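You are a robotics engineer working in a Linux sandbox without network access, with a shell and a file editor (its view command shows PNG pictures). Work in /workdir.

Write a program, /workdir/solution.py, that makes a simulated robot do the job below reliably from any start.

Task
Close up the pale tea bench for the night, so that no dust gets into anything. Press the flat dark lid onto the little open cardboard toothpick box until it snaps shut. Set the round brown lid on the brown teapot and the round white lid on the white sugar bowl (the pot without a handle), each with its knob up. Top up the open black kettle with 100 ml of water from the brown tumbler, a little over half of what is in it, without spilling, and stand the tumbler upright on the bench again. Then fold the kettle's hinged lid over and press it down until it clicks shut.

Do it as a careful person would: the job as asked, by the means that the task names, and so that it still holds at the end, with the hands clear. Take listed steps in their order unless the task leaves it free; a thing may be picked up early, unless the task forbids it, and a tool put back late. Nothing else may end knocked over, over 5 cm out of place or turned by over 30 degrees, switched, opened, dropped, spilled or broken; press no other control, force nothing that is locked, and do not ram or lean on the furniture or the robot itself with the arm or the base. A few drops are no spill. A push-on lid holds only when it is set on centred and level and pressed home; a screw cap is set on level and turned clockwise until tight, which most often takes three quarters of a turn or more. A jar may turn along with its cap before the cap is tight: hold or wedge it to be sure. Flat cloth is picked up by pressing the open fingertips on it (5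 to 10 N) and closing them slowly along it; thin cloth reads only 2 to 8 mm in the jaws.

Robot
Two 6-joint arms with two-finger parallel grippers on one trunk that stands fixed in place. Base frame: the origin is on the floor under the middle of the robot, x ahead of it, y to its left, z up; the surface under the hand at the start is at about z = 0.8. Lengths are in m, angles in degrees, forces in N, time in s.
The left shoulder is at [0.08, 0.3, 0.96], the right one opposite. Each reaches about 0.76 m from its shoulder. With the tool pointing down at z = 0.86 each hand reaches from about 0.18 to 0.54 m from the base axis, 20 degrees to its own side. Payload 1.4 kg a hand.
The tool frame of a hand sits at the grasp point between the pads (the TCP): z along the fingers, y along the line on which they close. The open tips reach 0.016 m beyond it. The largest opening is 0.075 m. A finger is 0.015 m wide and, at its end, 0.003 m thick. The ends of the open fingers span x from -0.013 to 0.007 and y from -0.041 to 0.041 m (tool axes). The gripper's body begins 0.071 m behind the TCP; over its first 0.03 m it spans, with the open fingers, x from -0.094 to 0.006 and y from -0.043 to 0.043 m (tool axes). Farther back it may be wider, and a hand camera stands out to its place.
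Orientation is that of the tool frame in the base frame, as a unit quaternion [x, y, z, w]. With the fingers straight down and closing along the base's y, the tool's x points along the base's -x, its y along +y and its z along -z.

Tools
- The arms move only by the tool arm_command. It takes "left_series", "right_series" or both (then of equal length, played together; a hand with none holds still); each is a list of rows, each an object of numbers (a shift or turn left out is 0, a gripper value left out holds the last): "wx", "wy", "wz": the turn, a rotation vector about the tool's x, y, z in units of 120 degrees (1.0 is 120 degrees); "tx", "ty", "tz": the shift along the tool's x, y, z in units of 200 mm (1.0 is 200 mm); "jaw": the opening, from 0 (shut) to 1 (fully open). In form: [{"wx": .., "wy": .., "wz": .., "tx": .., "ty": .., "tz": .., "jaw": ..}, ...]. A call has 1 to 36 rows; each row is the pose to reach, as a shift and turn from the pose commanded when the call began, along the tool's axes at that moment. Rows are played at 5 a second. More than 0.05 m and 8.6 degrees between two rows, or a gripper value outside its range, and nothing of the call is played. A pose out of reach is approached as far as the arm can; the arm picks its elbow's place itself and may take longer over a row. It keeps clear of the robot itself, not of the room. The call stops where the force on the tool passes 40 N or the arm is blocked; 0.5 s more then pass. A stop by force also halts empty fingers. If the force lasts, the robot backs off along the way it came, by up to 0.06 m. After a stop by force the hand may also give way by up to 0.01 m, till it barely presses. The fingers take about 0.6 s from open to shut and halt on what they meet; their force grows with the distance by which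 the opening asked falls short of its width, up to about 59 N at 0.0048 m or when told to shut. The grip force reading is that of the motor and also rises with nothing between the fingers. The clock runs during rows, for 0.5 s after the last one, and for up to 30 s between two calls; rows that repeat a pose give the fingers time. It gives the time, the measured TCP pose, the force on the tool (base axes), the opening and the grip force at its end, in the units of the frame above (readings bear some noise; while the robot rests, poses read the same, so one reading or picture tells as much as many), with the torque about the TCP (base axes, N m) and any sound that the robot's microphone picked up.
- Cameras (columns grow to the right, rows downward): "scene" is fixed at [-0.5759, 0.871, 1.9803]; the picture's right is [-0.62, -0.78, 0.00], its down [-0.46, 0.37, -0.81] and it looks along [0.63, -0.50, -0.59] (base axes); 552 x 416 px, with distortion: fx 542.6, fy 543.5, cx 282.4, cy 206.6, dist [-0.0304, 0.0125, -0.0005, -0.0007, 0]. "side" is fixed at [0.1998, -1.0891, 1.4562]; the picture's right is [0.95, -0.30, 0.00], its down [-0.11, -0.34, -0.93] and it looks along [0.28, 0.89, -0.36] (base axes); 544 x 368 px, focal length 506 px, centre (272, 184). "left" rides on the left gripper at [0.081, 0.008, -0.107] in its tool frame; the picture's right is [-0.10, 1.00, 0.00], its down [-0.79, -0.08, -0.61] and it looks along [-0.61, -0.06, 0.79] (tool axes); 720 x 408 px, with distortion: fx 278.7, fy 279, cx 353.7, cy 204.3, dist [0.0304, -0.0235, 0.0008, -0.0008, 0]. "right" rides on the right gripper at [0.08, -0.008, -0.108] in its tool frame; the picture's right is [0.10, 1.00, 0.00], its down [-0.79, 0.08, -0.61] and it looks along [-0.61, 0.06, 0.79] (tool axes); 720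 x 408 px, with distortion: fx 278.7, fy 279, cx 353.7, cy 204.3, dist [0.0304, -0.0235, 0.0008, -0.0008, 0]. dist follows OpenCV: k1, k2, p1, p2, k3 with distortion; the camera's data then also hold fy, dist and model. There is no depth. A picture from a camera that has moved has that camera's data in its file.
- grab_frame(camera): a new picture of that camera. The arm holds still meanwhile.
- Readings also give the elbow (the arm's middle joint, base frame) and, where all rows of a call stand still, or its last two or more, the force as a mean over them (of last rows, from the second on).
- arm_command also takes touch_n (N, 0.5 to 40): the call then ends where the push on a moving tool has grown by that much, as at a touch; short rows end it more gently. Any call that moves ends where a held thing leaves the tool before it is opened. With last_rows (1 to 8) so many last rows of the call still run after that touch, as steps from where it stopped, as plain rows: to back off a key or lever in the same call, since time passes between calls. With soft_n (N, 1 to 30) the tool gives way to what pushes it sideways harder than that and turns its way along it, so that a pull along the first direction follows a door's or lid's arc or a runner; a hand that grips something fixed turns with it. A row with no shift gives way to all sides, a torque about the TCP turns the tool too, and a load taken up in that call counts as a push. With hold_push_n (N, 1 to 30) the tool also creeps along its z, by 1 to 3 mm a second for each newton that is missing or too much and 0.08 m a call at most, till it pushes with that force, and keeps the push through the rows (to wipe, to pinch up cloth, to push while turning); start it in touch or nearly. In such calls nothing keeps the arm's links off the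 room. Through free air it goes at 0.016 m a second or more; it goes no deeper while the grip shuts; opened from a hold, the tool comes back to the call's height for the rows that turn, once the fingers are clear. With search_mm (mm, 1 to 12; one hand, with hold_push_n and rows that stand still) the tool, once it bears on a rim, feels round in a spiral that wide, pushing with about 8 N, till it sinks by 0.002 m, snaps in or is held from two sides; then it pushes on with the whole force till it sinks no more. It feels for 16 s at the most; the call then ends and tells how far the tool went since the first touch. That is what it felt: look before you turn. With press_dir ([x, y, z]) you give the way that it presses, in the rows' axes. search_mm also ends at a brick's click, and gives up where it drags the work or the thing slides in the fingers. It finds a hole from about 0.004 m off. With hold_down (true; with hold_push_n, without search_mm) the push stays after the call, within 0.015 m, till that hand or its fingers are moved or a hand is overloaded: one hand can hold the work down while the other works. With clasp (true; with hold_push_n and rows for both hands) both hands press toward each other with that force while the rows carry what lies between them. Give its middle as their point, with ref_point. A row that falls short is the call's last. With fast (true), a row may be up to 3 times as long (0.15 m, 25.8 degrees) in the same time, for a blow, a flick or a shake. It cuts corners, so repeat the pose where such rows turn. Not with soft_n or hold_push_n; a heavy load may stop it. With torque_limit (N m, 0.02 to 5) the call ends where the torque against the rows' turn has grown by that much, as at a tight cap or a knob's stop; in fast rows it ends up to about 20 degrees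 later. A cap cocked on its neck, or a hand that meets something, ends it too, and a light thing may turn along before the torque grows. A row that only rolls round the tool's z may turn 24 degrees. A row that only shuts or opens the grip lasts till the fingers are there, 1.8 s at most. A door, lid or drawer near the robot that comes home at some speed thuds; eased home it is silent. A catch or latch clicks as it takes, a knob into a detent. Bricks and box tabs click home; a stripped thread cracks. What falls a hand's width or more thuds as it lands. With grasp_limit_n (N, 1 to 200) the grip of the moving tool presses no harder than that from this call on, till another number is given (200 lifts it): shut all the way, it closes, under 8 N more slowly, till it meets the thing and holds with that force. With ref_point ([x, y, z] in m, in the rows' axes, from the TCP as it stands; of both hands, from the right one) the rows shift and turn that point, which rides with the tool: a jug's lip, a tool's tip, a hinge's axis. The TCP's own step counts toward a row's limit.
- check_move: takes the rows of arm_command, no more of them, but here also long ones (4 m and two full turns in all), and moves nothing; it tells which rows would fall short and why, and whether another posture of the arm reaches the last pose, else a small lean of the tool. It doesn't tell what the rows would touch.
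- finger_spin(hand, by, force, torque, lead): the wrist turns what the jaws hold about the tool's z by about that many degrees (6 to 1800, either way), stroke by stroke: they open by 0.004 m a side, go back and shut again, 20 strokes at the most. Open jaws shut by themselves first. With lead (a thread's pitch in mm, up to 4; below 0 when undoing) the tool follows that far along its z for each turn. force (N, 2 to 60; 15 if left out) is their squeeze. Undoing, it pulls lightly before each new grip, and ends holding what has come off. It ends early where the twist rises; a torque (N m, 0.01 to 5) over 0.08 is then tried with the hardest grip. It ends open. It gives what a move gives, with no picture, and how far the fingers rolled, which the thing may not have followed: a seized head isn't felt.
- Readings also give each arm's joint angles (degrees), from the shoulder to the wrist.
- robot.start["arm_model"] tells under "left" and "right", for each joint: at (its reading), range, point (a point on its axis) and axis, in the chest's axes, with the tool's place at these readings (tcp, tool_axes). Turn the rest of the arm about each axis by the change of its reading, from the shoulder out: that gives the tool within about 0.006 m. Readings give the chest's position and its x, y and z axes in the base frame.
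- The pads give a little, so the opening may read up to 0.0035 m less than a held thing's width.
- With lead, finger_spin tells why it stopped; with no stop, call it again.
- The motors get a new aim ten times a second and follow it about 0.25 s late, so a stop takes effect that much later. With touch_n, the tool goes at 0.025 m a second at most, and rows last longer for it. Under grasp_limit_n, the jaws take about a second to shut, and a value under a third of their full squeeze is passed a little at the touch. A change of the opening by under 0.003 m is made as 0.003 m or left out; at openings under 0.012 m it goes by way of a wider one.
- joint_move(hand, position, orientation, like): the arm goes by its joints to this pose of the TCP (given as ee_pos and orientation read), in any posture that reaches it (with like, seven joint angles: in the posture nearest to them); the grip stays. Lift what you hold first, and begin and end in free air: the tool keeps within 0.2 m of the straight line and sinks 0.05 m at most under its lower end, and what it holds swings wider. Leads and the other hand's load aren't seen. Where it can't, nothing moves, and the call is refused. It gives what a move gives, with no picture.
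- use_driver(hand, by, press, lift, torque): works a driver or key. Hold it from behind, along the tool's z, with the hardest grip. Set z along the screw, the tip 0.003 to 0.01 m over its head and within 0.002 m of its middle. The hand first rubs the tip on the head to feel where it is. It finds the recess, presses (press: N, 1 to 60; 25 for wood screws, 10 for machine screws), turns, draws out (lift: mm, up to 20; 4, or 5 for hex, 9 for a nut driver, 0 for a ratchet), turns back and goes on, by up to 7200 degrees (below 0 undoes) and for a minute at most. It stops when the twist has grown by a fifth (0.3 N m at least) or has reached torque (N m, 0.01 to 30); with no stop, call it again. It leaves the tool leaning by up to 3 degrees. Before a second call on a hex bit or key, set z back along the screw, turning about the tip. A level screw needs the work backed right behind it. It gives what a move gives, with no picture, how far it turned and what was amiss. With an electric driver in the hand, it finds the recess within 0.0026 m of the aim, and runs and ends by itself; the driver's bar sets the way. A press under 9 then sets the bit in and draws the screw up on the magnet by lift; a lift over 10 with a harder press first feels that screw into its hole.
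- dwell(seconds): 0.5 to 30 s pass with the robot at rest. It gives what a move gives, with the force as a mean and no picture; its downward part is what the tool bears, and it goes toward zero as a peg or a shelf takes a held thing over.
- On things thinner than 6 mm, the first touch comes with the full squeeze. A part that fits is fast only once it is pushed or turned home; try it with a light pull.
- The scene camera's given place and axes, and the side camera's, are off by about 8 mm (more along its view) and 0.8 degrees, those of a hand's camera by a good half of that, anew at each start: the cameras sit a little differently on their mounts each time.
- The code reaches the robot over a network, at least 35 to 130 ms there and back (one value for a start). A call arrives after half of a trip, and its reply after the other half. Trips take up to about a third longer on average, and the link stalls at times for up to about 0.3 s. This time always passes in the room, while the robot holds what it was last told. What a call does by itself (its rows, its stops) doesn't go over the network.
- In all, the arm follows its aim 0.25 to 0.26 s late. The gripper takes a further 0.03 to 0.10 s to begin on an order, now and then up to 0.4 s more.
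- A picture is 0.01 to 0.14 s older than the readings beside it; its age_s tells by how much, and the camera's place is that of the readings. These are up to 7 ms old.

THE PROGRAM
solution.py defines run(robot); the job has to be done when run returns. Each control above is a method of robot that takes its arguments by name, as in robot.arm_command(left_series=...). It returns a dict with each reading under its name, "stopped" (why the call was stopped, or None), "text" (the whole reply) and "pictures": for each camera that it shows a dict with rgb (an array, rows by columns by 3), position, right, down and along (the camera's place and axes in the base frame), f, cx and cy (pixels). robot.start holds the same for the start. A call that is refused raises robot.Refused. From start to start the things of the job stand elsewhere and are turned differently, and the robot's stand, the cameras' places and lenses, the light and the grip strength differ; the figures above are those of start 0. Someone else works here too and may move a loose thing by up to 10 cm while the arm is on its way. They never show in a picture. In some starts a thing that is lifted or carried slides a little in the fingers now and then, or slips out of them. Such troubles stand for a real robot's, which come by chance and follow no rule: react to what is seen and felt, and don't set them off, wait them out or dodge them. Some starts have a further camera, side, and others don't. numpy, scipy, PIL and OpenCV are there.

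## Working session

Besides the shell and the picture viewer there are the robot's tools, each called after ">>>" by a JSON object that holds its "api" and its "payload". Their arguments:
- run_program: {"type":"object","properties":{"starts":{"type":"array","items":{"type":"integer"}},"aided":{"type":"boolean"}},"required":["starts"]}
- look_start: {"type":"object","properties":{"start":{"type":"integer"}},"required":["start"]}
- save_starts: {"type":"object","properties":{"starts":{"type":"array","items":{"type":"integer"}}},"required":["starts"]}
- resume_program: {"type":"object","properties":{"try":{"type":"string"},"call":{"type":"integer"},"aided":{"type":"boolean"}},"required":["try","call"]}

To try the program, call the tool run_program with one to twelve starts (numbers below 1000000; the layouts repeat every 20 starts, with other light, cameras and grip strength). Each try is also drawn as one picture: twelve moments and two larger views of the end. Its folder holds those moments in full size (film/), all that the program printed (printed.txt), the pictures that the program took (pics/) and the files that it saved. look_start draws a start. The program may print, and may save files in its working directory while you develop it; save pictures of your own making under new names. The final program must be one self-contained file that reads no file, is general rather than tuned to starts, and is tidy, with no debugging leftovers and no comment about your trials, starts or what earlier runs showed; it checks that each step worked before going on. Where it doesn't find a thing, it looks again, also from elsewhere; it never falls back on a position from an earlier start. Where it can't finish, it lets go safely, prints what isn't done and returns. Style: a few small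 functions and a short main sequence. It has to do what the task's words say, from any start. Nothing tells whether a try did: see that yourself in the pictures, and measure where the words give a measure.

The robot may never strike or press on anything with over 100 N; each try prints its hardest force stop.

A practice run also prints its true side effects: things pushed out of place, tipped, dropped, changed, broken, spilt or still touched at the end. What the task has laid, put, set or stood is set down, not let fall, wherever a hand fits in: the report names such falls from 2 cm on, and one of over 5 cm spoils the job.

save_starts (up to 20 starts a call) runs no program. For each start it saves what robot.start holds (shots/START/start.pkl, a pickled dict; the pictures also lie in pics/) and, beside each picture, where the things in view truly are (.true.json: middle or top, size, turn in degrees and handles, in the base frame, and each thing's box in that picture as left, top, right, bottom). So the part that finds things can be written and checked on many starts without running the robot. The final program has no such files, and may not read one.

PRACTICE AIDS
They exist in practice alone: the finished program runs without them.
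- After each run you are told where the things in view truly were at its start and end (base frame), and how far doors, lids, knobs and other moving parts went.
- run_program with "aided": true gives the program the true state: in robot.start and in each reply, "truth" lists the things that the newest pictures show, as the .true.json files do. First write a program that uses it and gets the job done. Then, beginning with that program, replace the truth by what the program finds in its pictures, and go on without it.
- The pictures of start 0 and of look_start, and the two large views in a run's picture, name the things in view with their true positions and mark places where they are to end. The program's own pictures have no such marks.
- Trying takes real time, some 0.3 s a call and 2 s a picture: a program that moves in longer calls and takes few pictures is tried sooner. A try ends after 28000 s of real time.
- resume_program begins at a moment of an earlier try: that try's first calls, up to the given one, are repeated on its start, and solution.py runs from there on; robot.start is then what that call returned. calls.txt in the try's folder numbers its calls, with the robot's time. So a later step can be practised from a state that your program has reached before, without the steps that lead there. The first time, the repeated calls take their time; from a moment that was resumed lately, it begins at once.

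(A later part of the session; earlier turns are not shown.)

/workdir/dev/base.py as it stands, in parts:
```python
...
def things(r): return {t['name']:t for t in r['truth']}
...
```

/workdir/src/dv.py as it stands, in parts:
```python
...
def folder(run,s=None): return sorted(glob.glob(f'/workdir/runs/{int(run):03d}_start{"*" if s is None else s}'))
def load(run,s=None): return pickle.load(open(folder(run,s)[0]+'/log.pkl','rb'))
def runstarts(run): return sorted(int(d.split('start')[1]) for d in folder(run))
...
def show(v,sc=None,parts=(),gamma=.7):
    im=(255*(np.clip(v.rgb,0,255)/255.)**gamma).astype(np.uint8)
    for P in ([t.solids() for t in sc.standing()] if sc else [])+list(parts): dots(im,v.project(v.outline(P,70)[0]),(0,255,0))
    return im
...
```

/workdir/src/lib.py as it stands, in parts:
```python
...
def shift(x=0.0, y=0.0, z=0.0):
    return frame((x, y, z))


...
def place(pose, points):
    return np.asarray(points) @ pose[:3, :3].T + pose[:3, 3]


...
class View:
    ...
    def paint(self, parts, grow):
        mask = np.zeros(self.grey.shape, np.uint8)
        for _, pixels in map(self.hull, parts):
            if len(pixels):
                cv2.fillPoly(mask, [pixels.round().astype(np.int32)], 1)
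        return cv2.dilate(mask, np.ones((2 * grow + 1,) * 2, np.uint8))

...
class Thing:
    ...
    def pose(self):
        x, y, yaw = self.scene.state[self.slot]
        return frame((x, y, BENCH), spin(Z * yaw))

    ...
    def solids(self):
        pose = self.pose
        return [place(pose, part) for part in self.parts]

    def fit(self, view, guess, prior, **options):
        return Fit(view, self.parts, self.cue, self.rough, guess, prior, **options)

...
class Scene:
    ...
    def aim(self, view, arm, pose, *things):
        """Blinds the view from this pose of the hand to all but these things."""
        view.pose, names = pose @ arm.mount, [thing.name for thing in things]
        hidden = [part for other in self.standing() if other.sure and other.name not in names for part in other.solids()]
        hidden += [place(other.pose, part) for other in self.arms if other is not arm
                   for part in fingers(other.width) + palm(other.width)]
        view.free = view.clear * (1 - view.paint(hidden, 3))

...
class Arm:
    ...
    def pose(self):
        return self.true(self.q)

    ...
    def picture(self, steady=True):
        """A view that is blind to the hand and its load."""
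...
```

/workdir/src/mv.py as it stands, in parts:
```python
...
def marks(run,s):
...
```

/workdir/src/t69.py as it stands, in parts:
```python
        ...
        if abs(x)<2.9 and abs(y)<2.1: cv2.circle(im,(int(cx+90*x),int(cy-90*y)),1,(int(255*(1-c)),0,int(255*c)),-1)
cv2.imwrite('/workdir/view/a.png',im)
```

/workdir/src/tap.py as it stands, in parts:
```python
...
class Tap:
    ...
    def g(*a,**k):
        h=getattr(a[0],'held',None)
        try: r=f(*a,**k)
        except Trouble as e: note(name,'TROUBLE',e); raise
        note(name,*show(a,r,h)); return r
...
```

>>> {"api": "run_program", "payload": {"starts": [24,36,3,5,6,7], "aided": true}}

```text
start 24: the program ran to its end; ended at 194 s after 147 calls; force stops 0; side effects: pick box/cap is still touched; picture: runs/058_start24/film.png
truly, at the start (base frame, m): empty toothpick box middle [0.449, 0.226, 0.81], turned -134.0 degrees; teapot lid middle [0.353, -0.185, 0.816], turned 88.0 degrees; brown teapot middle [0.526, -0.181, 0.847], turned 11.0 degrees; sugar bowl lid middle [0.39, -0.014, 0.818], turned -153.0 degrees; sugar bowl middle [0.53, 0.03, 0.832], turned 90.0 degrees; smoked tumbler middle [0.53, 0.38, 0.865], turned 90.0 degrees; kettle middle [0.59, 0.187, 0.914], turned -90.0 degrees; tea bench top [0.53, -0.05, 0.8], turned 90.0 degrees; kettle lid middle [0.591, 0.165, 1.072], turned to 82.0 degrees (shut 0.0, open 82.0); toothpick box lid middle [0.38, 0.28, 0.804], turned 90.0 degrees; blue teacup middle [0.45, -0.45, 0.836], turned -140.0 degrees; white guest towel middle [0.424, 0.44, 0.812], its own corners [[0.478, 0.378, 0.803], [0.481, 0.383, 0.809], [0.503, 0.397, 0.807], [0.479, 0.376, 0.819]], 29% lying open; kettle switch middle [0.493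, 0.163, 0.838], turned to 0.0 degrees (shut 0.0, open 14.0); kettle base middle [0.59, 0.218, 0.811], turned -90.0 degrees; tea tray middle [0.49, -0.54, 0.825], turned 90.0 degrees; teaspoon middle [0.56, -0.55, 0.816], turned 95.0 degrees
truly, at the end (base frame, m): empty toothpick box middle [0.442, 0.216, 0.82], turned -128.0 degrees; teapot lid middle [0.353, -0.185, 0.816], turned 88.0 degrees; brown teapot middle [0.526, -0.181, 0.847], turned 11.0 degrees; sugar bowl lid middle [0.39, -0.014, 0.818], turned -153.0 degrees; sugar bowl middle [0.53, 0.03, 0.832], turned 90.0 degrees; smoked tumbler middle [0.53, 0.38, 0.865], turned 90.0 degrees; kettle middle [0.59, 0.187, 0.914], turned -90.0 degrees; tea bench top [0.53, -0.05, 0.8], turned 90.0 degrees; kettle lid middle [0.591, 0.165, 1.072], turned to 82.0 degrees (shut 0.0, open 82.0); toothpick box lid middle [0.447, 0.215, 0.842], turned 46.0 degrees; kettle switch middle [0.493, 0.163, 0.838], turned to 0.0 degrees (shut 0.0, open 14.0); kettle base middle [0.59, 0.218, 0.811], turned -90.0 degrees; white guest towel middle [0.424, 0.44, 0.812], its own corners [[0.478, 0.378, 0.803], [0.481, 0.383, 0.809], [0.503, 0.397, 0.807], [0.479, 0.376, 0.819]], 29% lying open; blue teacup middle [0.45, -0.45, 0.836], turned -140.0 degrees; kettle base cord middle [0.786, 0.344, 0.827]; tea tray middle [0.49, -0.54, 0.825], turned 90.0 degrees
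truly, parts that move: kettle lid turns from 0 (shut) to 82 (open) degrees: 82 at the start, 82 to 82 on the way, 82 at the end; kettle switch turns from 0 (shut) to 14 (open) degrees: 0 at the start, 0 to 0 on the way, 0 at the end; towel warmer switch turns from -7 (shut) to 7 (open) degrees: -7 at the start, -7 to -7 on the way, -7 at the end

start 36: the program ran to its end; ended at 314 s after 265 calls; force stops 0; side effects: pick box was pushed out of place; pick box/cap is still touched; picture: runs/058_start36/film.png
truly, at the start (base frame, m): empty toothpick box middle [0.441, 0.213, 0.81], turned -89.0 degrees; teapot lid middle [0.34, -0.209, 0.816], turned -66.0 degrees; brown teapot middle [0.544, -0.264, 0.847], turned -22.0 degrees; sugar bowl lid middle [0.412, -0.033, 0.818], turned -118.0 degrees; sugar bowl middle [0.56, -0.1, 0.832], turned 180.0 degrees; smoked tumbler middle [0.53, 0.33, 0.865], turned 90.0 degrees; kettle middle [0.59, 0.137, 0.914], turned -90.0 degrees; tea bench top [0.53, -0.1, 0.8], turned 90.0 degrees; kettle lid middle [0.591, 0.115, 1.072], turned to 82.0 degrees (shut 0.0, open 82.0); toothpick box lid middle [0.38, 0.23, 0.804], turned 90.0 degrees; white guest towel middle [0.424, 0.39, 0.812], its own corners [[0.478, 0.328, 0.803], [0.481, 0.333, 0.809], [0.503, 0.347, 0.807], [0.479, 0.326, 0.819]], 29% lying open; blue teacup middle [0.45, -0.5, 0.836], turned -140.0 degrees; kettle switch middle [0.493, 0.113, 0.838], turned to 0.0 degrees (shut 0.0, open 14.0); kettle base middle [0.59, 0.168, 0.811], turned -90.0 degrees; tea tray middle [0.49, -0.59, 0.825], turned 90.0 degrees; towel warmer switch middle [0.538, 0.59, 0.834], turned to -7.0 degrees (shut -7.0, open 7.0)
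truly, at the end (base frame, m): empty toothpick box middle [0.447, 0.226, 0.828], turned -86.0 degrees; teapot lid middle [0.34, -0.209, 0.816], turned -66.0 degrees; brown teapot middle [0.544, -0.264, 0.847], turned -22.0 degrees; sugar bowl lid middle [0.412, -0.033, 0.818], turned -118.0 degrees; sugar bowl middle [0.56, -0.1, 0.832], turned 180.0 degrees; smoked tumbler middle [0.53, 0.33, 0.865], turned 90.0 degrees; kettle middle [0.59, 0.137, 0.914], turned -90.0 degrees; tea bench top [0.53, -0.1, 0.8], turned 90.0 degrees; kettle lid middle [0.591, 0.115, 1.072], turned to 82.0 degrees (shut 0.0, open 82.0); toothpick box lid middle [0.447, 0.226, 0.834], turned 93.0 degrees; kettle switch middle [0.493, 0.113, 0.838], turned to 0.0 degrees (shut 0.0, open 14.0); kettle base middle [0.59, 0.168, 0.811], turned -90.0 degrees; white guest towel middle [0.424, 0.39, 0.812], its own corners [[0.478, 0.328, 0.803], [0.481, 0.333, 0.809], [0.503, 0.347, 0.807], [0.479, 0.326, 0.819]], 29% lying open; blue teacup middle [0.45, -0.5, 0.836], turned -140.0 degrees; kettle base cord middle [0.786, 0.294, 0.827]; towel warmer switch middle [0.538, 0.59, 0.834], turned to -7.0 degrees (shut -7.0, open 7.0)
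truly, parts that move: kettle lid turns from 0 (shut) to 82 (open) degrees: 82 at the start, 82 to 82 on the way, 82 at the end; kettle switch turns from 0 (shut) to 14 (open) degrees: 0 at the start, 0 to 0 on the way, 0 at the end; towel warmer switch turns from -7 (shut) to 7 (open) degrees: -7 at the start, -7 to -7 on the way, -7 at the end; teapot cupboard left door turns from 0 (shut) to 95 (open) degrees: 0 at the start, 0 to 0 on the way, 0 at the end

start 3: the program ran to its end; ended at 227 s after 174 calls; force stops 0; side effects: pick box/cap is still touched; picture: runs/058_start3/film.png
truly, at the start (base frame, m): empty toothpick box middle [0.47, -0.017, 0.81], turned -122.0 degrees; teapot lid middle [0.482, -0.357, 0.816], turned -21.0 degrees; brown teapot middle [0.671, -0.33, 0.847], turned 21.0 degrees; sugar bowl lid middle [0.475, -0.146, 0.818], turned -66.0 degrees; sugar bowl middle [0.676, -0.146, 0.832], turned -154.0 degrees; smoked tumbler middle [0.63, 0.23, 0.865], turned 90.0 degrees; kettle middle [0.69, 0.037, 0.914], turned -90.0 degrees; tea bench top [0.63, -0.2, 0.8], turned 90.0 degrees; kettle lid middle [0.691, 0.015, 1.072], turned to 82.0 degrees (shut 0.0, open 82.0); white guest towel middle [0.524, 0.29, 0.812], its own corners [[0.578, 0.228, 0.803], [0.581, 0.233, 0.809], [0.603, 0.247, 0.807], [0.579, 0.226, 0.819]], 29% lying open; toothpick box lid middle [0.48, 0.13, 0.804], turned 90.0 degrees; blue teacup middle [0.55, -0.6, 0.836], turned -140.0 degrees; kettle switch middle [0.593, 0.013, 0.838], turned to 0.0 degrees (shut 0.0, open 14.0); kettle base middle [0.69, 0.068, 0.811], turned -90.0 degrees; towel chest top drawer middle [0.615, 0.56, 0.646], slid to 0.0 (shut 0.0, open 0.37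); towel warmer door middle [0.637, 0.639, 0.999], turned to 0.0 degrees (shut 0.0, open 110.0)
truly, at the end (base frame, m): empty toothpick box middle [0.465, -0.022, 0.825], turned -125.0 degrees; teapot lid middle [0.482, -0.357, 0.816], turned -21.0 degrees; brown teapot middle [0.671, -0.33, 0.847], turned 21.0 degrees; sugar bowl lid middle [0.475, -0.146, 0.818], turned -66.0 degrees; sugar bowl middle [0.676, -0.146, 0.832], turned -154.0 degrees; smoked tumbler middle [0.63, 0.23, 0.865], turned 90.0 degrees; kettle middle [0.69, 0.037, 0.914], turned -90.0 degrees; tea bench top [0.63, -0.2, 0.8], turned 90.0 degrees; kettle lid middle [0.691, 0.015, 1.072], turned to 82.0 degrees (shut 0.0, open 82.0); toothpick box lid middle [0.465, -0.022, 0.831], turned 56.0 degrees; kettle switch middle [0.593, 0.013, 0.838], turned to 0.0 degrees (shut 0.0, open 14.0); kettle base middle [0.69, 0.068, 0.811], turned -90.0 degrees; white guest towel middle [0.524, 0.29, 0.812], its own corners [[0.578, 0.228, 0.803], [0.581, 0.233, 0.809], [0.603, 0.247, 0.807], [0.579, 0.226, 0.819]], 29% lying open; teapot cupboard left door middle [0.449, 0.029, 0.424], turned to 0.0 degrees (shut 0.0, open 95.0)
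truly, parts that move: kettle lid turns from 0 (shut) to 82 (open) degrees: 82 at the start, 82 to 82 on the way, 82 at the end; kettle switch turns from 0 (shut) to 14 (open) degrees: 0 at the start, 0 to 0 on the way, 0 at the end; towel chest top drawer slides from 0 (shut) to 370 (open) mm: 0 at the start, 0 to 0 on the way, 0 at the end; towel warmer door turns from 0 (shut) to 110 (open) degrees: 0 at the start, 0 to 0 on the way, 0 at the end; towel warmer switch turns from -7 (shut) to 7 (open) degrees: -7 at the start, -7 to -7 on the way, -7 at the end; teapot cupboard left door turns from 0 (shut) to 95 (open) degrees: 0 at the start, 0 to 0 on the way, 0 at the end

start 5: the program ran to its end; ended at 224 s after 167 calls; force stops 0; side effects: pick box was pushed out of place; pick box/cap is still touched; picture: runs/058_start5/film.png
truly, at the start (base frame, m): empty toothpick box middle [0.421, 0.052, 0.81], turned 134.0 degrees; teapot lid middle [0.4, -0.205, 0.816], turned -101.0 degrees; brown teapot middle [0.587, -0.277, 0.847], turned -155.0 degrees; sugar bowl lid middle [0.416, -0.056, 0.818], turned -46.0 degrees; sugar bowl middle [0.58, -0.07, 0.832], turned 90.0 degrees; smoked tumbler middle [0.58, 0.28, 0.865], turned 90.0 degrees; kettle middle [0.64, 0.087, 0.914], turned -90.0 degrees; kettle lid middle [0.641, 0.065, 1.072], turned to 82.0 degrees (shut 0.0, open 82.0); white guest towel middle [0.474, 0.34, 0.812], its own corners [[0.528, 0.278, 0.803], [0.531, 0.283, 0.809], [0.553, 0.297, 0.807], [0.529, 0.276, 0.819]], 29% lying open; toothpick box lid middle [0.43, 0.18, 0.804], turned 90.0 degrees; blue teacup middle [0.5, -0.55, 0.836], turned -140.0 degrees; kettle switch middle [0.543, 0.063, 0.838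], turned to 0.0 degrees (shut 0.0, open 14.0); towel warmer switch middle [0.588, 0.54, 0.834], turned to -7.0 degrees (shut -7.0, open 7.0); kettle base middle [0.64, 0.118, 0.811], turned -90.0 degrees; tea tray middle [0.54, -0.64, 0.825], turned 90.0 degrees; teaspoon middle [0.61, -0.65, 0.816], turned 95.0 degrees
truly, at the end (base frame, m): empty toothpick box middle [0.429, 0.055, 0.828], turned 132.0 degrees; teapot lid middle [0.4, -0.205, 0.816], turned -101.0 degrees; brown teapot middle [0.587, -0.277, 0.847], turned -155.0 degrees; sugar bowl lid middle [0.416, -0.056, 0.818], turned -46.0 degrees; sugar bowl middle [0.58, -0.07, 0.832], turned 90.0 degrees; smoked tumbler middle [0.58, 0.28, 0.865], turned 90.0 degrees; kettle middle [0.64, 0.087, 0.914], turned -90.0 degrees; tea bench top [0.58, -0.15, 0.8], turned 90.0 degrees; kettle lid middle [0.641, 0.065, 1.072], turned to 82.0 degrees (shut 0.0, open 82.0); toothpick box lid middle [0.429, 0.055, 0.835], turned 132.0 degrees; kettle switch middle [0.543, 0.063, 0.838], turned to 0.0 degrees (shut 0.0, open 14.0); kettle base middle [0.64, 0.118, 0.811], turned -90.0 degrees; white guest towel middle [0.474, 0.34, 0.812], its own corners [[0.528, 0.278, 0.803], [0.531, 0.283, 0.809], [0.553, 0.297, 0.807], [0.529, 0.276, 0.819]], 29% lying open; blue teacup middle [0.5, -0.55, 0.836], turned -140.0 degrees; teapot cupboard left door middle [0.399, 0.079, 0.424], turned to 0.0 degrees (shut 0.0, open 95.0); dial middle [0.82, -0.16, 0.848], turned to 0.0 degrees (shut 0.0, open 355.0)
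truly, parts that move: kettle lid turns from 0 (shut) to 82 (open) degrees: 82 at the start, 82 to 82 on the way, 82 at the end; kettle switch turns from 0 (shut) to 14 (open) degrees: 0 at the start, 0 to 0 on the way, 0 at the end; towel warmer switch turns from -7 (shut) to 7 (open) degrees: -7 at the start, -7 to -7 on the way, -7 at the end; dial turns from 0 (shut) to 355 (open) degrees: 0 at the start, 0 to 0 on the way, 0 at the end; teapot cupboard left door turns from 0 (shut) to 95 (open) degrees: 0 at the start, 0 to 0 on the way, 0 at the end

start 6: the program ran to its end; ended at 229 s after 170 calls; force stops 0; side effects: pick box was pushed out of place; pick box/cap is still touched; picture: runs/058_start6/film.png
truly, at the start (base frame, m): empty toothpick box middle [0.464, 0.141, 0.81], turned 110.0 degrees; teapot lid middle [0.504, -0.13, 0.816], turned 112.0 degrees; brown teapot middle [0.653, -0.272, 0.847], turned -13.0 degrees; sugar bowl lid middle [0.46, 0.015, 0.818], turned 53.0 degrees; sugar bowl middle [0.7, -0.071, 0.832], turned -81.0 degrees; smoked tumbler middle [0.63, 0.33, 0.865], turned 90.0 degrees; kettle middle [0.69, 0.137, 0.914], turned -90.0 degrees; tea bench top [0.63, -0.1, 0.8], turned 90.0 degrees; kettle lid middle [0.691, 0.115, 1.072], turned to 82.0 degrees (shut 0.0, open 82.0); toothpick box lid middle [0.48, 0.23, 0.804], turned 90.0 degrees; white guest towel middle [0.524, 0.39, 0.812], its own corners [[0.578, 0.328, 0.803], [0.581, 0.333, 0.809], [0.603, 0.347, 0.807], [0.579, 0.326, 0.819]], 29% lying open; blue teacup middle [0.55, -0.5, 0.836], turned -140.0 degrees; kettle switch middle [0.593, 0.113, 0.838], turned to 0.0 degrees (shut 0.0, open 14.0); kettle base middle [0.69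, 0.168, 0.811], turned -90.0 degrees; tea tray middle [0.59, -0.59, 0.825], turned 90.0 degrees; towel warmer switch middle [0.638, 0.59, 0.834], turned to -7.0 degrees (shut -7.0, open 7.0)
truly, at the end (base frame, m): empty toothpick box middle [0.467, 0.158, 0.828], turned 113.0 degrees; teapot lid middle [0.504, -0.13, 0.816], turned 112.0 degrees; brown teapot middle [0.653, -0.272, 0.847], turned -13.0 degrees; sugar bowl lid middle [0.46, 0.015, 0.818], turned 53.0 degrees; sugar bowl middle [0.7, -0.071, 0.832], turned -81.0 degrees; smoked tumbler middle [0.63, 0.33, 0.865], turned 90.0 degrees; kettle middle [0.69, 0.137, 0.914], turned -90.0 degrees; tea bench top [0.63, -0.1, 0.8], turned 90.0 degrees; kettle lid middle [0.691, 0.115, 1.072], turned to 82.0 degrees (shut 0.0, open 82.0); toothpick box lid middle [0.467, 0.158, 0.835], turned 113.0 degrees; kettle switch middle [0.593, 0.113, 0.838], turned to 0.0 degrees (shut 0.0, open 14.0); kettle base middle [0.69, 0.168, 0.811], turned -90.0 degrees; white guest towel middle [0.524, 0.39, 0.812], its own corners [[0.578, 0.328, 0.803], [0.581, 0.333, 0.809], [0.603, 0.347, 0.807], [0.579, 0.326, 0.819]], 29% lying open; blue teacup middle [0.55, -0.5, 0.836], turned -140.0 degrees; teapot cupboard left door middle [0.449, 0.129, 0.424], turned to 0.0 degrees (shut 0.0, open 95.0); kettle base cord middle [0.886, 0.294, 0.827]
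truly, parts that move: kettle lid turns from 0 (shut) to 82 (open) degrees: 82 at the start, 82 to 82 on the way, 82 at the end; kettle switch turns from 0 (shut) to 14 (open) degrees: 0 at the start, 0 to 0 on the way, 0 at the end; towel warmer switch turns from -7 (shut) to 7 (open) degrees: -7 at the start, -7 to -7 on the way, -7 at the end; teapot cupboard left door turns from 0 (shut) to 95 (open) degrees: 0 at the start, 0 to 0 on the way, 0 at the end

start 7: the program ran to its end; ended at 126 s after 92 calls; force stops 0; side effects: pick box/cap is still touched; picture: runs/058_start7/film.png
truly, at the start (base frame, m): empty toothpick box middle [0.355, 0.043, 0.81], turned -153.0 degrees; teapot lid middle [0.35, -0.208, 0.816], turned 177.0 degrees; brown teapot middle [0.536, -0.255, 0.847], turned -38.0 degrees; sugar bowl lid middle [0.341, -0.078, 0.818], turned 84.0 degrees; sugar bowl middle [0.53, -0.07, 0.832], turned 90.0 degrees; smoked tumbler middle [0.53, 0.28, 0.865], turned 90.0 degrees; kettle middle [0.59, 0.087, 0.914], turned -90.0 degrees; kettle lid middle [0.591, 0.065, 1.072], turned to 82.0 degrees (shut 0.0, open 82.0); white guest towel middle [0.424, 0.34, 0.812], its own corners [[0.478, 0.278, 0.803], [0.481, 0.283, 0.809], [0.503, 0.297, 0.807], [0.479, 0.276, 0.819]], 29% lying open; toothpick box lid middle [0.38, 0.18, 0.804], turned 90.0 degrees; blue teacup middle [0.45, -0.55, 0.836], turned -140.0 degrees; kettle switch middle [0.493, 0.063, 0.838], turned to 0.0 degrees (shut 0.0, open 14.0); kettle base middle [0.59, 0.118, 0.811], turned -90.0 degrees; towel warmer switch middle [0.538, 0.54, 0.834], turned to -7.0 degrees (shut -7.0, open 7.0); tea tray middle [0.49, -0.64, 0.825], turned 90.0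 degrees; tea strainer middle [0.76, -0.4, 0.824], turned 98.0 degrees
truly, at the end (base frame, m): empty toothpick box middle [0.354, 0.05, 0.827], turned -152.0 degrees; teapot lid middle [0.35, -0.208, 0.816], turned 177.0 degrees; brown teapot middle [0.536, -0.255, 0.847], turned -38.0 degrees; sugar bowl lid middle [0.341, -0.078, 0.818], turned 84.0 degrees; sugar bowl middle [0.53, -0.07, 0.832], turned 90.0 degrees; smoked tumbler middle [0.53, 0.28, 0.865], turned 90.0 degrees; kettle middle [0.59, 0.087, 0.914], turned -90.0 degrees; tea bench top [0.53, -0.15, 0.8], turned 90.0 degrees; kettle lid middle [0.591, 0.065, 1.072], turned to 82.0 degrees (shut 0.0, open 82.0); toothpick box lid middle [0.355, 0.049, 0.839], turned 28.0 degrees; kettle switch middle [0.493, 0.063, 0.838], turned to 0.0 degrees (shut 0.0, open 14.0); kettle base middle [0.59, 0.118, 0.811], turned -90.0 degrees; white guest towel middle [0.424, 0.34, 0.812], its own corners [[0.478, 0.278, 0.803], [0.481, 0.283, 0.809], [0.503, 0.297, 0.807], [0.479, 0.276, 0.819]], 29% lying open; blue teacup middle [0.45, -0.55, 0.836], turned -140.0 degrees; teapot cupboard left door middle [0.349, 0.079, 0.424], turned to 0.0 degrees (shut 0.0, open 95.0)
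truly, parts that move: kettle lid turns from 0 (shut) to 82 (open) degrees: 82 at the start, 82 to 82 on the way, 82 at the end; kettle switch turns from 0 (shut) to 14 (open) degrees: 0 at the start, 0 to 0 on the way, 0 at the end; towel warmer switch turns from -7 (shut) to 7 (open) degrees: -7 at the start, -7 to -7 on the way, -7 at the end; dial turns from 0 (shut) to 355 (open) degrees: 0 at the start, 0 to 0 on the way, 0 at the end; teapot cupboard left door turns from 0 (shut) to 95 (open) degrees: 0 at the start, 0 to 0 on the way, 0 at the end
```

```bash
cd /workdir; for d in runs/058_*; do echo $d; grep RES $d/notes.txt | cut -d' ' -f3,5-; done
```

```text
runs/058_start24
p18 felt 0.0 h 1.1 [1 1 3 0 1] bias -1.8 dz [0 1 1 0] standing True 0.81
p22 felt 0.0 h 2.2 [0 0 3 0 0] bias -1.6 dz [ 0 -1  1  1] standing True 0.81
p26 felt 0.0 h 1.1 [-1  1  2  0  0] bias -1.7 dz [2 0 0 0] standing True 0.81
p30 felt 0.0 h -0.3 [0 0 1 0 0] bias -2.0 dz [ 0 -1  2 -1] standing True 0.81
p34 felt 0.0 h 5.1 [ 0  1  7 -1  1] bias -2.0 dz [ 1 -1  0  4] standing False 0.82
runs/058_start3
p18 felt 0.0 h 1.6 [ 0  0  1 -1  0] bias 0.6 dz [0 0 1 1] standing False 0.81
p22 felt 0.0 h 1.6 [0 0 1 1 1] bias 0.0 dz [0 0 0 1] standing False 0.81
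p26 felt 0.0 h 1.6 [0 0 2 0 1] bias -0.5 dz [0 2 0 1] standing False 0.81
p30 felt 0.0 h 1.3 [ 1 -1  2  0  1] bias -0.2 dz [ 0 -2  1  0] standing False 0.81
p34 felt 0.0 h 1.1 [ 1 -1  1  1  1] bias -0.2 dz [-1  2  0  0] standing False 0.81
p38 felt 0.0 h 1.2 [0 0 1 1 1] bias -0.4 dz [0 2 0 0] snap True standing False 0.825
runs/058_start36
p29 felt 0.0 h 2.0 [0 0 3 0 0] bias -0.7 dz [ 0  0 -1  1] standing True 0.81
p38 felt 0.0 h 5.2 [ 0  2  7 -1  1] bias -0.5 dz [-1  1  3  4] standing True 0.81
p47 felt -1.4 h 1.4 [0 0 1 0 0] bias -0.9 dz [-1 -1  1  0] standing True 0.81
p57 felt -1.4 h 1.8 [0 0 1 0 0] bias -0.5 dz [-1 -1  2  1] standing True 0.81
p67 felt -1.4 h 2.0 [0 0 1 0 0] bias -0.3 dz [ 2 -1  0  1] standing True 0.81
p76 felt -1.4 h 2.0 [-1  0  1 -1  1] bias -0.2 dz [ 3 -1  2  1] snap True standing False 0.828
runs/058_start5
p17 felt 0.0 h 1.5 [0 0 1 0 1] bias 1.0 dz [ 1 -1  1  1] standing False 0.81
p21 felt 0.0 h 1.3 [0 0 1 0 1] bias 0.8 dz [0 0 1 0] standing True 0.81
p26 felt 0.0 h 1.8 [-1 -1  2  0  1] bias 0.5 dz [ 0  0 -1  1] standing True 0.81
p30 felt 0.0 h 1.2 [-1 -1  1  1  1] bias 0.9 dz [0 1 0 0] standing True 0.81
p34 felt 0.0 h 1.1 [0 0 1 0 0] bias 0.4 dz [-1  0  1  0] standing True 0.81
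p38 felt 0.0 h 0.9 [ 1 -1  1  0  0] bias 0.4 dz [1 1 1 0] snap True standing False 0.828
runs/058_start6
p17 felt 0.0 h 1.7 [-1  0  1  0  1] bias 1.5 dz [-1  1  1  1] standing True 0.81
p21 felt 0.0 h 1.0 [ 0 -1  1  0  0] bias 1.3 dz [ 0 -1  2  0] standing True 0.81
p25 felt 0.0 h 1.7 [0 0 1 0 1] bias 1.1 dz [ 0 -2  1  1] standing True 0.81
p29 felt 0.0 h 2.1 [1 0 2 0 1] bias 0.9 dz [ 0  1 -1  1] standing True 0.81
p33 felt 0.0 h 1.7 [1 0 2 1 0] bias 1.4 dz [ 1 -1  3  1] standing True 0.81
p37 felt 0.0 h 1.2 [ 0  0  1 -1  1] bias 1.0 dz [-2 -1  2  0] snap True standing False 0.828
runs/058_start7
p18 felt 0.0 h 1.6 [0 0 1 1 1] bias 1.5 dz [0 1 0 1] standing False 0.81
p22 felt 0.0 h 4.9 [0 1 4 0 0] bias 1.7 dz [1 1 0 4] standing False 0.827
```

```bash
cd /workdir/src; cat mv.py; cat > t71.py <<'E'
from dv import *
from mv import marks
np.set_printoptions(precision=2); ims=[]
for s in runstarts(58):
    N={int(l.split()[2][1:]):float(l.split()[-1]) for l in open(folder(58,s)[0]+'/notes.txt') if ' RES ' in l}
    for k,sc,a,T in marks(58,s):
        if a.bench_colour is None: a.picture()
        if k not in N: continue
        box=sc.things['box']; v=a.picture(); sc.aim(v,a,a.pose,box)
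        prior=np.diag(np.r_[0.004,0.004,0.001,np.radians([.5,.5,4])]**2); R=(10,8,6,4,3,3)
        f=box.fit(v,box.pose,prior,reaches=R); g=box.fit(v,a.pose@a.held@shift(z=-.016),np.diag(np.r_[.002,.002,.003,np.radians([2,2,2])]**2),reaches=R)
        print(s,k,N[k],'stand q %.2f shown %.2f strain %.1f'%(f.quality,f.shown,f.strain),'hang q %.2f shown %.2f strain %.1f'%(g.quality,g.shown,g.strain),'lift %.0f'%((a.pose@a.held)[2,3]*1000-813))
        if k in (min(N),max(N)):
            im=show(v,parts=[[place(f.pose,p) for p in box.parts]]); im[v.free<.5]=im[v.free<.5]*[1,.8,.8]; cv2.putText(im,f'{s} {k} {N[k]}',(170,130),0,.6,(255,255,0),2); ims.append(im[110:408,160:560])
cv2.imwrite('/workdir/view/a.png',np.vstack([np.hstack(ims[i:i+4]) for i in range(0,12,4)])[...,::-1])
E
export OMP_NUM_THREADS=1; python3 t71.py
```

```text
"mv.py run start i j k... : pictures with overlays of the marks (state before the picture is used) and after"
from dv import *
def marks(run,s):
    L=load(run,s); r=Fake(L[0][2]); sc=Scene(); arms={x:Arm(r,sc,x) for x in('left','right')}; T={t['name']:t for t in r.start.get('truth',[])}; n=0
    for name,kw,q in L[1:]:
        if name=='mark':
            sc.state=q['state'].copy(); sc.cov=q['cov'].astype(float)
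            for a,qq,w in zip(sc.arms,q['q'],q['w']): a.q=qq; a.width=w; a.thing=None
            for a,l in zip(sc.arms,q.get('lash',[0,0])): a.lash=l
            a=arms[q['side']]; a.thing=q['thing'] and sc.things[q['thing']]; a.held=q['held']; a.mount=q.get('mount',a.mount)
            if q['lid']!=sc.lid_angle: sc.swing_lid(q['lid'])
            for k,(st,su,lo,np_) in q['flags'].items():
                t=sc.things[k]; t.stands,t.sure,t.loose=st,su,lo
                if np_>len(t.parts):
                    l,h={'box':('box lid',.013),'teapot':('teapot lid',.087),'sugar bowl':('sugar lid',.058)}[k]; cover(t,sc.things[l],h)
            yield n,sc,a,T
        else:
            for t in q.get('truth',[]) or []: T[t['name']]=t
            if name=='grab_frame': r.frame=q; n+=1
def overlay(sc,a,g=.5,knob=False):
    v=a.picture(); im=show(v,sc,[t.detail.solids() for t in sc.standing() if t.detail],gamma=g)
    if a.thing: dots(im,v.project(v.outline([place(a.pose,p) for p in a.load],70)[0]),(255,0,0))
    return im
if __name__=='__main__':
    run,s=sys.argv[1:3]; want=list(map(int,sys.argv[3:])); ims=[]
    for n,sc,a,T in marks(run,s):
        if n in want:
            im=overlay(sc,a,knob=True); cv2.putText(im,str(n)+a.side[0],(5,20),0,.7,(255,255,0),2); ims.append(im)
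        elif a.bench_colour is None: a.picture()
    sheet(ims,2)
3 18 0.81 stand q 0.46 shown 0.55 strain 0.7 hang q 0.90 shown 0.40 strain 1.3 lift 19
3 22 0.81 stand q 0.49 shown 0.56 strain 0.5 hang q 0.90 shown 0.40 strain 1.3 lift 19
3 26 0.81 stand q 0.43 shown 0.56 strain 0.6 hang q 0.87 shown 0.42 strain 1.1 lift 19
3 30 0.81 stand q 0.44 shown 0.56 strain 0.7 hang q 0.87 shown 0.42 strain 1.0 lift 20
3 34 0.81 stand q 0.45 shown 0.56 strain 0.7 hang q 0.86 shown 0.42 strain 1.1 lift 20
3 38 0.825 stand q 0.20 shown 0.50 strain 1.4 hang q 0.20 shown 0.45 strain 0.2 lift 15
5 17 0.81 stand q 0.79 shown 0.39 strain 1.0 hang q 0.98 shown 0.26 strain 0.8 lift 21
5 21 0.81 stand q 0.83 shown 0.40 strain 1.2 hang q 0.93 shown 0.27 strain 0.5 lift 20
5 26 0.81 stand q 0.82 shown 0.41 strain 0.5 hang q 0.90 shown 0.28 strain 0.7 lift 22
5 30 0.81 stand q 0.81 shown 0.42 strain 0.9 hang q 0.87 shown 0.28 strain 0.4 lift 22
5 34 0.81 stand q 0.82 shown 0.41 strain 1.3 hang q 0.88 shown 0.28 strain 0.4 lift 21
5 38 0.828 stand q 0.27 shown 0.37 strain 0.8 hang q 0.27 shown 0.26 strain 0.8 lift 19
6 17 0.81 stand q 0.84 shown 0.42 strain 0.4 hang q 0.92 shown 0.28 strain 1.3 lift 21
6 21 0.81 stand q 0.86 shown 0.42 strain 1.0 hang q 0.92 shown 0.28 strain 0.6 lift 21
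6 25 0.81 stand q 0.86 shown 0.42 strain 0.4 hang q 0.91 shown 0.28 strain 0.8 lift 22
6 29 0.81 stand q 0.89 shown 0.44 strain 0.3 hang q 0.86 shown 0.30 strain 0.5 lift 22
6 33 0.81 stand q 0.85 shown 0.42 strain 0.7 hang q 0.92 shown 0.28 strain 0.8 lift 20
6 37 0.828 stand q 0.06 shown 0.39 strain 0.5 hang q 0.60 shown 0.28 strain 1.1 lift 18
7 18 0.81 stand q 0.73 shown 0.44 strain 1.6 hang q 0.91 shown 0.38 strain 0.4 lift 22
7 22 0.827 stand q 0.11 shown 0.51 strain 0.8 hang q 0.58 shown 0.38 strain 0.9 lift 23
24 18 0.81 stand q 0.96 shown 0.62 strain 0.5 hang q 0.78 shown 0.45 strain 1.4 lift 23
24 22 0.81 stand q 0.97 shown 0.62 strain 0.7 hang q 0.75 shown 0.45 strain 0.8 lift 23
24 26 0.81 stand q 0.94 shown 0.62 strain 0.6 hang q 0.75 shown 0.45 strain 1.0 lift 24
24 30 0.81 stand q 0.96 shown 0.60 strain 0.8 hang q 0.81 shown 0.43 strain 0.4 lift 21
24 34 0.82 stand q 0.41 shown 0.60 strain 3.6 hang q 0.23 shown 0.42 strain 1.4 lift 24
36 29 0.81 stand q 1.00 shown 0.62 strain 0.3 hang q 0.78 shown 0.45 strain 0.5 lift 24
36 38 0.81 stand q 1.00 shown 0.60 strain 0.4 hang q 0.77 shown 0.42 strain 1.5 lift 21
36 47 0.81 stand q 1.00 shown 0.62 strain 0.9 hang q 0.79 shown 0.45 strain 0.4 lift 22
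36 57 0.81 stand q 1.00 shown 0.60 strain 0.3 hang q 0.82 shown 0.42 strain 0.9 lift 22
36 67 0.81 stand q 1.00 shown 0.62 strain 0.4 hang q 0.81 shown 0.43 strain 0.7 lift 22
36 76 0.828 stand q 0.15 shown 0.58 strain 1.0 hang q 0.61 shown 0.47 strain 1.0 lift 17
```

View /workdir/view/a.png

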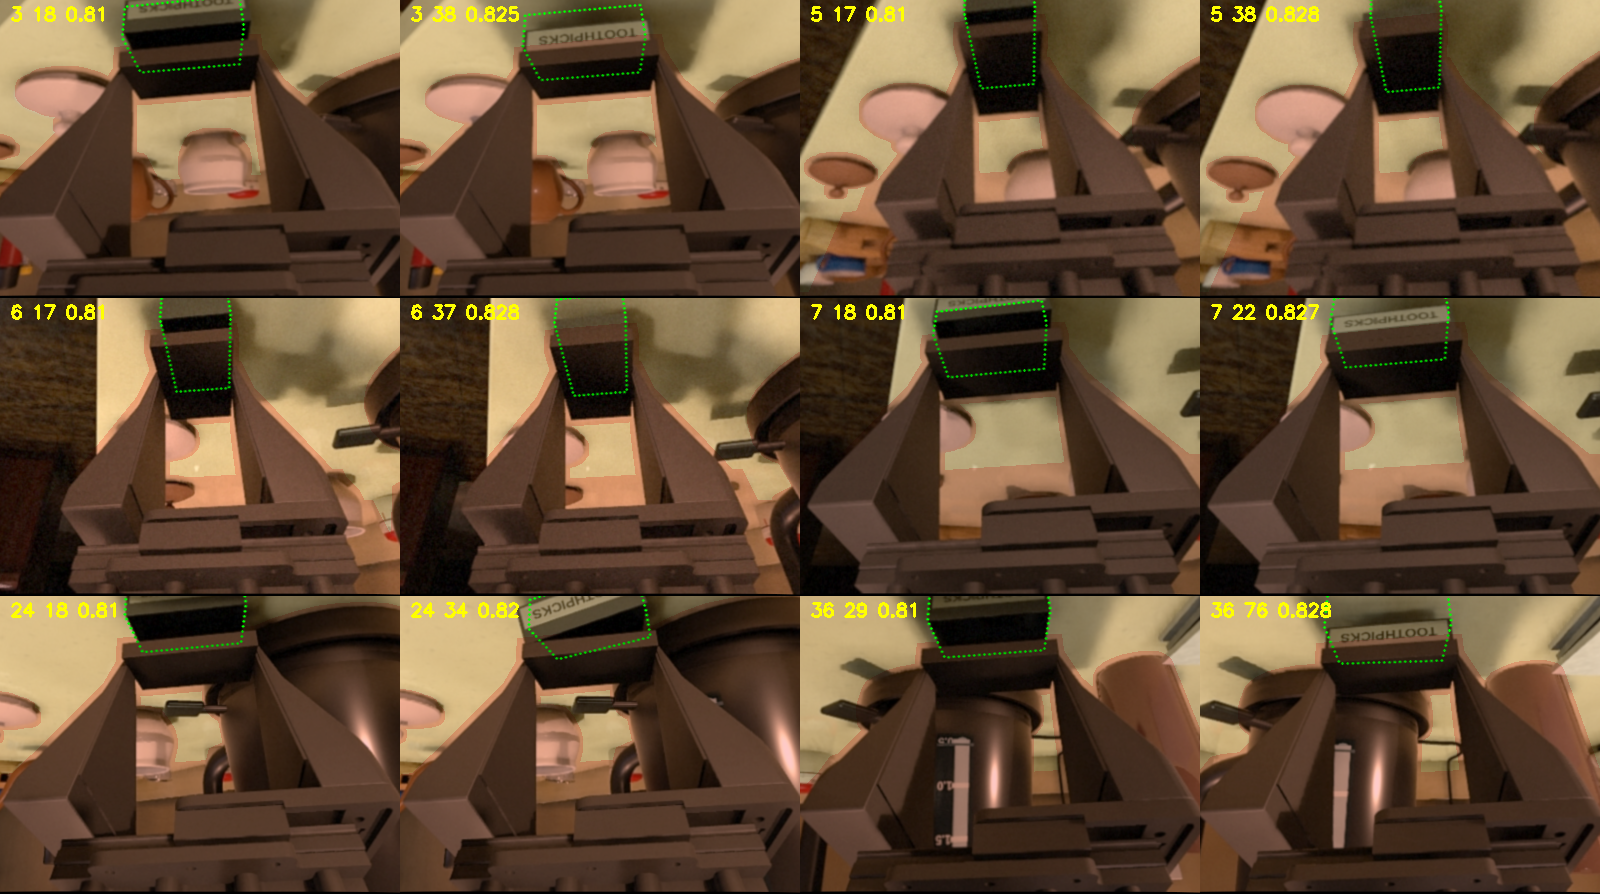

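```bash
cd /workdir/src; sed -i 's/f=box.fit(v,box.pose,prior,reaches=R)/f=box.detail.fit(v,box.pose,prior,reaches=R)/; s/for p in box.parts\]\]/for p in box.detail.parts]]/; s/im\[110:408,160:560\]/im[40:260,200:520]/; s/(170,130)/(205,60)/' t71.py; sed -i "s/'hang q %.2f shown %.2f strain %.1f'%(g.quality,g.shown,g.strain)/'contrast %.2f'%f.contrast,f.step*MD/" t71.py; export OMP_NUM_THREADS=1; python3 t71.py
```

```text
3 18 0.81 stand q 0.92 shown 0.49 strain 0.9 contrast 0.73 [-1.31  2.01  0.66 -0.02  0.04 -0.39] lift 19
3 22 0.81 stand q 0.99 shown 0.49 strain 1.3 contrast 0.72 [-0.85  4.8   0.41 -0.04  0.03 -0.2 ] lift 19
3 26 0.81 stand q 0.99 shown 0.50 strain 1.1 contrast 0.73 [-2.46  3.58  0.31 -0.05  0.01  0.02] lift 19
3 30 0.81 stand q 1.00 shown 0.51 strain 0.8 contrast 0.73 [-1.53  2.47  0.34 -0.04  0.02  0.34] lift 20
3 34 0.81 stand q 1.00 shown 0.51 strain 1.1 contrast 0.75 [-2.04  3.95  0.28 -0.04  0.01 -0.19] lift 20
3 38 0.825 stand q 0.48 shown 0.46 strain 0.6 contrast 0.23 [-2.12  0.33 -0.13 -0.   -0.03 -0.51] lift 15
5 17 0.81 stand q 0.99 shown 0.32 strain 0.9 contrast 0.59 [-3.17  1.91  0.04 -0.01 -0.02 -0.02] lift 21
5 21 0.81 stand q 0.99 shown 0.32 strain 1.1 contrast 0.61 [-3.73  2.49 -0.05 -0.02 -0.02  0.54] lift 20
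5 26 0.81 stand q 1.00 shown 0.32 strain 0.5 contrast 0.60 [-1.49  1.23  0.05 -0.01  0.    0.72] lift 22
5 30 0.81 stand q 0.98 shown 0.33 strain 0.9 contrast 0.57 [-3.57  0.46  0.02  0.   -0.02  0.3 ] lift 22
5 34 0.81 stand q 0.98 shown 0.33 strain 1.3 contrast 0.60 [-4.19  2.84 -0.1  -0.03 -0.03  0.21] lift 21
5 38 0.828 stand q 0.28 shown 0.30 strain 0.7 contrast 0.05 [-2.43  1.27 -0.1  -0.02 -0.02  0.14] lift 19
6 17 0.81 stand q 1.00 shown 0.33 strain 0.4 contrast 0.82 [ 0.49 -1.25  0.21  0.03  0.02  0.66] lift 21
6 21 0.81 stand q 1.00 shown 0.34 strain 1.0 contrast 0.84 [-3.96  0.27  0.09  0.01 -0.02  0.49] lift 21
6 25 0.81 stand q 0.99 shown 0.33 strain 0.4 contrast 0.80 [-0.23 -1.4   0.19  0.03  0.01  0.63] lift 22
6 29 0.81 stand q 1.00 shown 0.36 strain 0.3 contrast 0.81 [ 0.19 -1.05  0.19  0.02  0.01  0.02] lift 22
6 33 0.81 stand q 1.00 shown 0.33 strain 0.7 contrast 0.83 [-2.19 -1.15  0.09  0.01 -0.    1.11] lift 20
6 37 0.828 stand q 0.55 shown 0.33 strain 1.1 contrast 0.14 [-1.23  1.82 -0.1  -0.04  0.03  3.59] lift 18
7 18 0.81 stand q 0.99 shown 0.46 strain 1.2 contrast 0.75 [-3.77  2.34  0.3  -0.01  0.01  0.64] lift 22
7 22 0.827 stand q 1.00 shown 0.38 strain 1.3 contrast 0.59 [ 2.28 -4.28  0.25  0.04  0.03  0.78] lift 23
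24 18 0.81 stand q 0.96 shown 0.55 strain 0.4 contrast 0.70 [-0.28  0.17 -0.38  0.02 -0.06 -0.19] lift 23
24 22 0.81 stand q 0.99 shown 0.55 strain 0.5 contrast 0.69 [-0.7   0.63 -0.44 -0.   -0.04  0.22] lift 23
24 26 0.81 stand q 0.99 shown 0.57 strain 0.5 contrast 0.68 [-0.11  0.73 -0.42  0.01 -0.05  0.17] lift 24
24 30 0.81 stand q 0.97 shown 0.53 strain 0.7 contrast 0.72 [-1.11  0.92 -0.57 -0.02 -0.02 -0.06] lift 21
24 34 0.82 stand q 0.28 shown 0.55 strain 0.7 contrast 0.17 [-1.28 -1.52 -0.02  0.05 -0.06 -1.87] lift 24
36 29 0.81 stand q 0.97 shown 0.56 strain 0.3 contrast 0.52 [-0.86  0.62  0.1   0.   -0.    0.12] lift 24
36 38 0.81 stand q 0.96 shown 0.52 strain 0.3 contrast 0.53 [-0.71 -0.62  0.01 -0.01 -0.    0.83] lift 21
36 47 0.81 stand q 0.99 shown 0.56 strain 0.8 contrast 0.53 [-3.14  0.8  -0.15 -0.   -0.04  0.21] lift 22
36 57 0.81 stand q 0.98 shown 0.53 strain 0.2 contrast 0.52 [-0.94 -0.25  0.    0.01 -0.01 -0.1 ] lift 22
36 67 0.81 stand q 0.97 shown 0.54 strain 0.3 contrast 0.55 [-1.06  0.26 -0.06  0.01 -0.01 -0.01] lift 22
36 76 0.828 stand q 0.50 shown 0.46 strain 0.7 contrast 0.29 [ 1.5  -1.72  0.18 -0.03  0.02  1.52] lift 17
```

View /workdir/view/a.png

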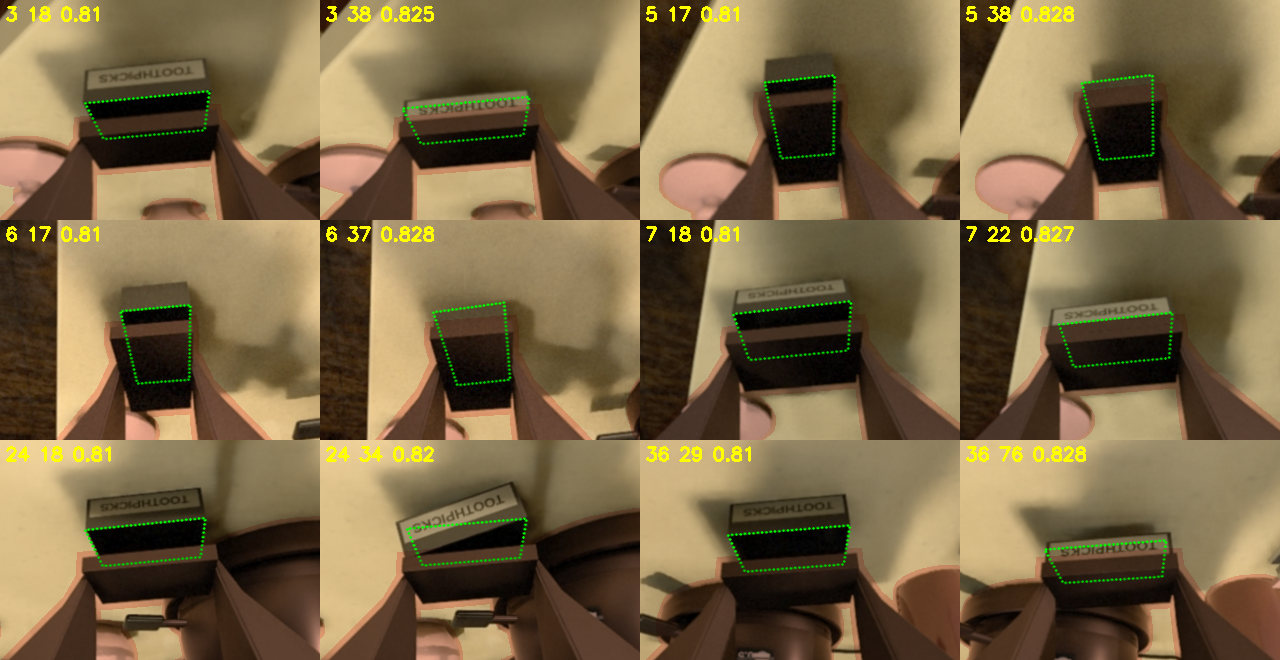

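```bash
cd /workdir/src; cat > t72.py <<'E'
from dv import *
from mv import marks
np.set_printoptions(precision=2); ims=[]
for s in runstarts(58):
    N={int(l.split()[2][1:]):float(l.split()[-1]) for l in open(folder(58,s)[0]+'/notes.txt') if ' RES ' in l}
    for k,sc,a,T in marks(58,s):
        if a.bench_colour is None: a.picture()
        if k not in N: continue
        box=sc.things['box']; v=a.picture()
        m=v.paint(box.detail.solids(),0)*v.free>.5; top=v.paint([place(a.pose,a.load[0][a.thing.parts[0][:,2]>0])],0)*v.unladen>.5
        print(s,k,N[k],m.sum(),np.percentile(v.grey[m],[25,50,75])/v.dim,'lid top',np.median(v.grey[top])/v.dim)
E
export OMP_NUM_THREADS=1; python3 t72.py
```

```text
3 18 0.81 1404 [0.01 0.02 0.05] lid top 0.21585576
3 22 0.81 1220 [0.   0.02 0.04] lid top 0.25643915
3 26 0.81 1179 [0.   0.01 0.04] lid top 0.24284685
3 30 0.81 1538 [0.01 0.02 0.05] lid top 0.21589407
3 34 0.81 1322 [0.01 0.02 0.04] lid top 0.25439063
3 38 0.825 626 [4.06 5.27 6.53] lid top 0.22455971
5 17 0.81 196 [0.03 0.07 0.15] lid top 0.25862136
5 21 0.81 152 [0.04 0.07 0.13] lid top 0.2450101
5 26 0.81 531 [0.03 0.07 0.12] lid top 0.2597942
5 30 0.81 551 [0.03 0.07 0.13] lid top 0.25121212
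5 34 0.81 248 [0.02 0.07 0.13] lid top 0.24736322
5 38 0.828 279 [2.39 2.46 2.53] lid top 0.2345719
6 17 0.81 884 [0.04 0.16 1.76] lid top 0.37095204
6 21 0.81 667 [0.04 0.09 0.19] lid top 0.35855076
6 25 0.81 938 [0.08 0.18 1.5 ] lid top 0.3374838
6 29 0.81 1173 [0.07 0.16 0.64] lid top 0.3735624
6 33 0.81 849 [0.06 0.15 0.59] lid top 0.37231886
6 37 0.828 521 [3.15 3.25 3.35] lid top 0.41604707
7 18 0.81 823 [0.03 0.09 0.2 ] lid top 0.32308063
7 22 0.827 1087 [5.61 7.38 8.47] lid top 0.34634054
24 18 0.81 2470 [0.02 0.05 0.09] lid top 0.6626006
24 22 0.81 2390 [0.01 0.04 0.08] lid top 0.58210766
24 26 0.81 2584 [0.01 0.05 0.1 ] lid top 0.6486834
24 30 0.81 2012 [0.01 0.04 0.08] lid top 0.69785434
24 34 0.82 2549 [0.06 3.   3.12] lid top 0.55448014
36 29 0.81 2470 [0.04 0.07 0.12] lid top 0.40007448
36 38 0.81 1756 [0.04 0.08 0.12] lid top 0.53909284
36 47 0.81 2078 [0.04 0.08 0.13] lid top 0.44315505
36 57 0.81 1963 [0.05 0.08 0.13] lid top 0.4278474
36 67 0.81 2070 [0.04 0.08 0.12] lid top 0.47848448
36 76 0.828 1176 [3.27 4.83 5.44] lid top 0.5631637
```

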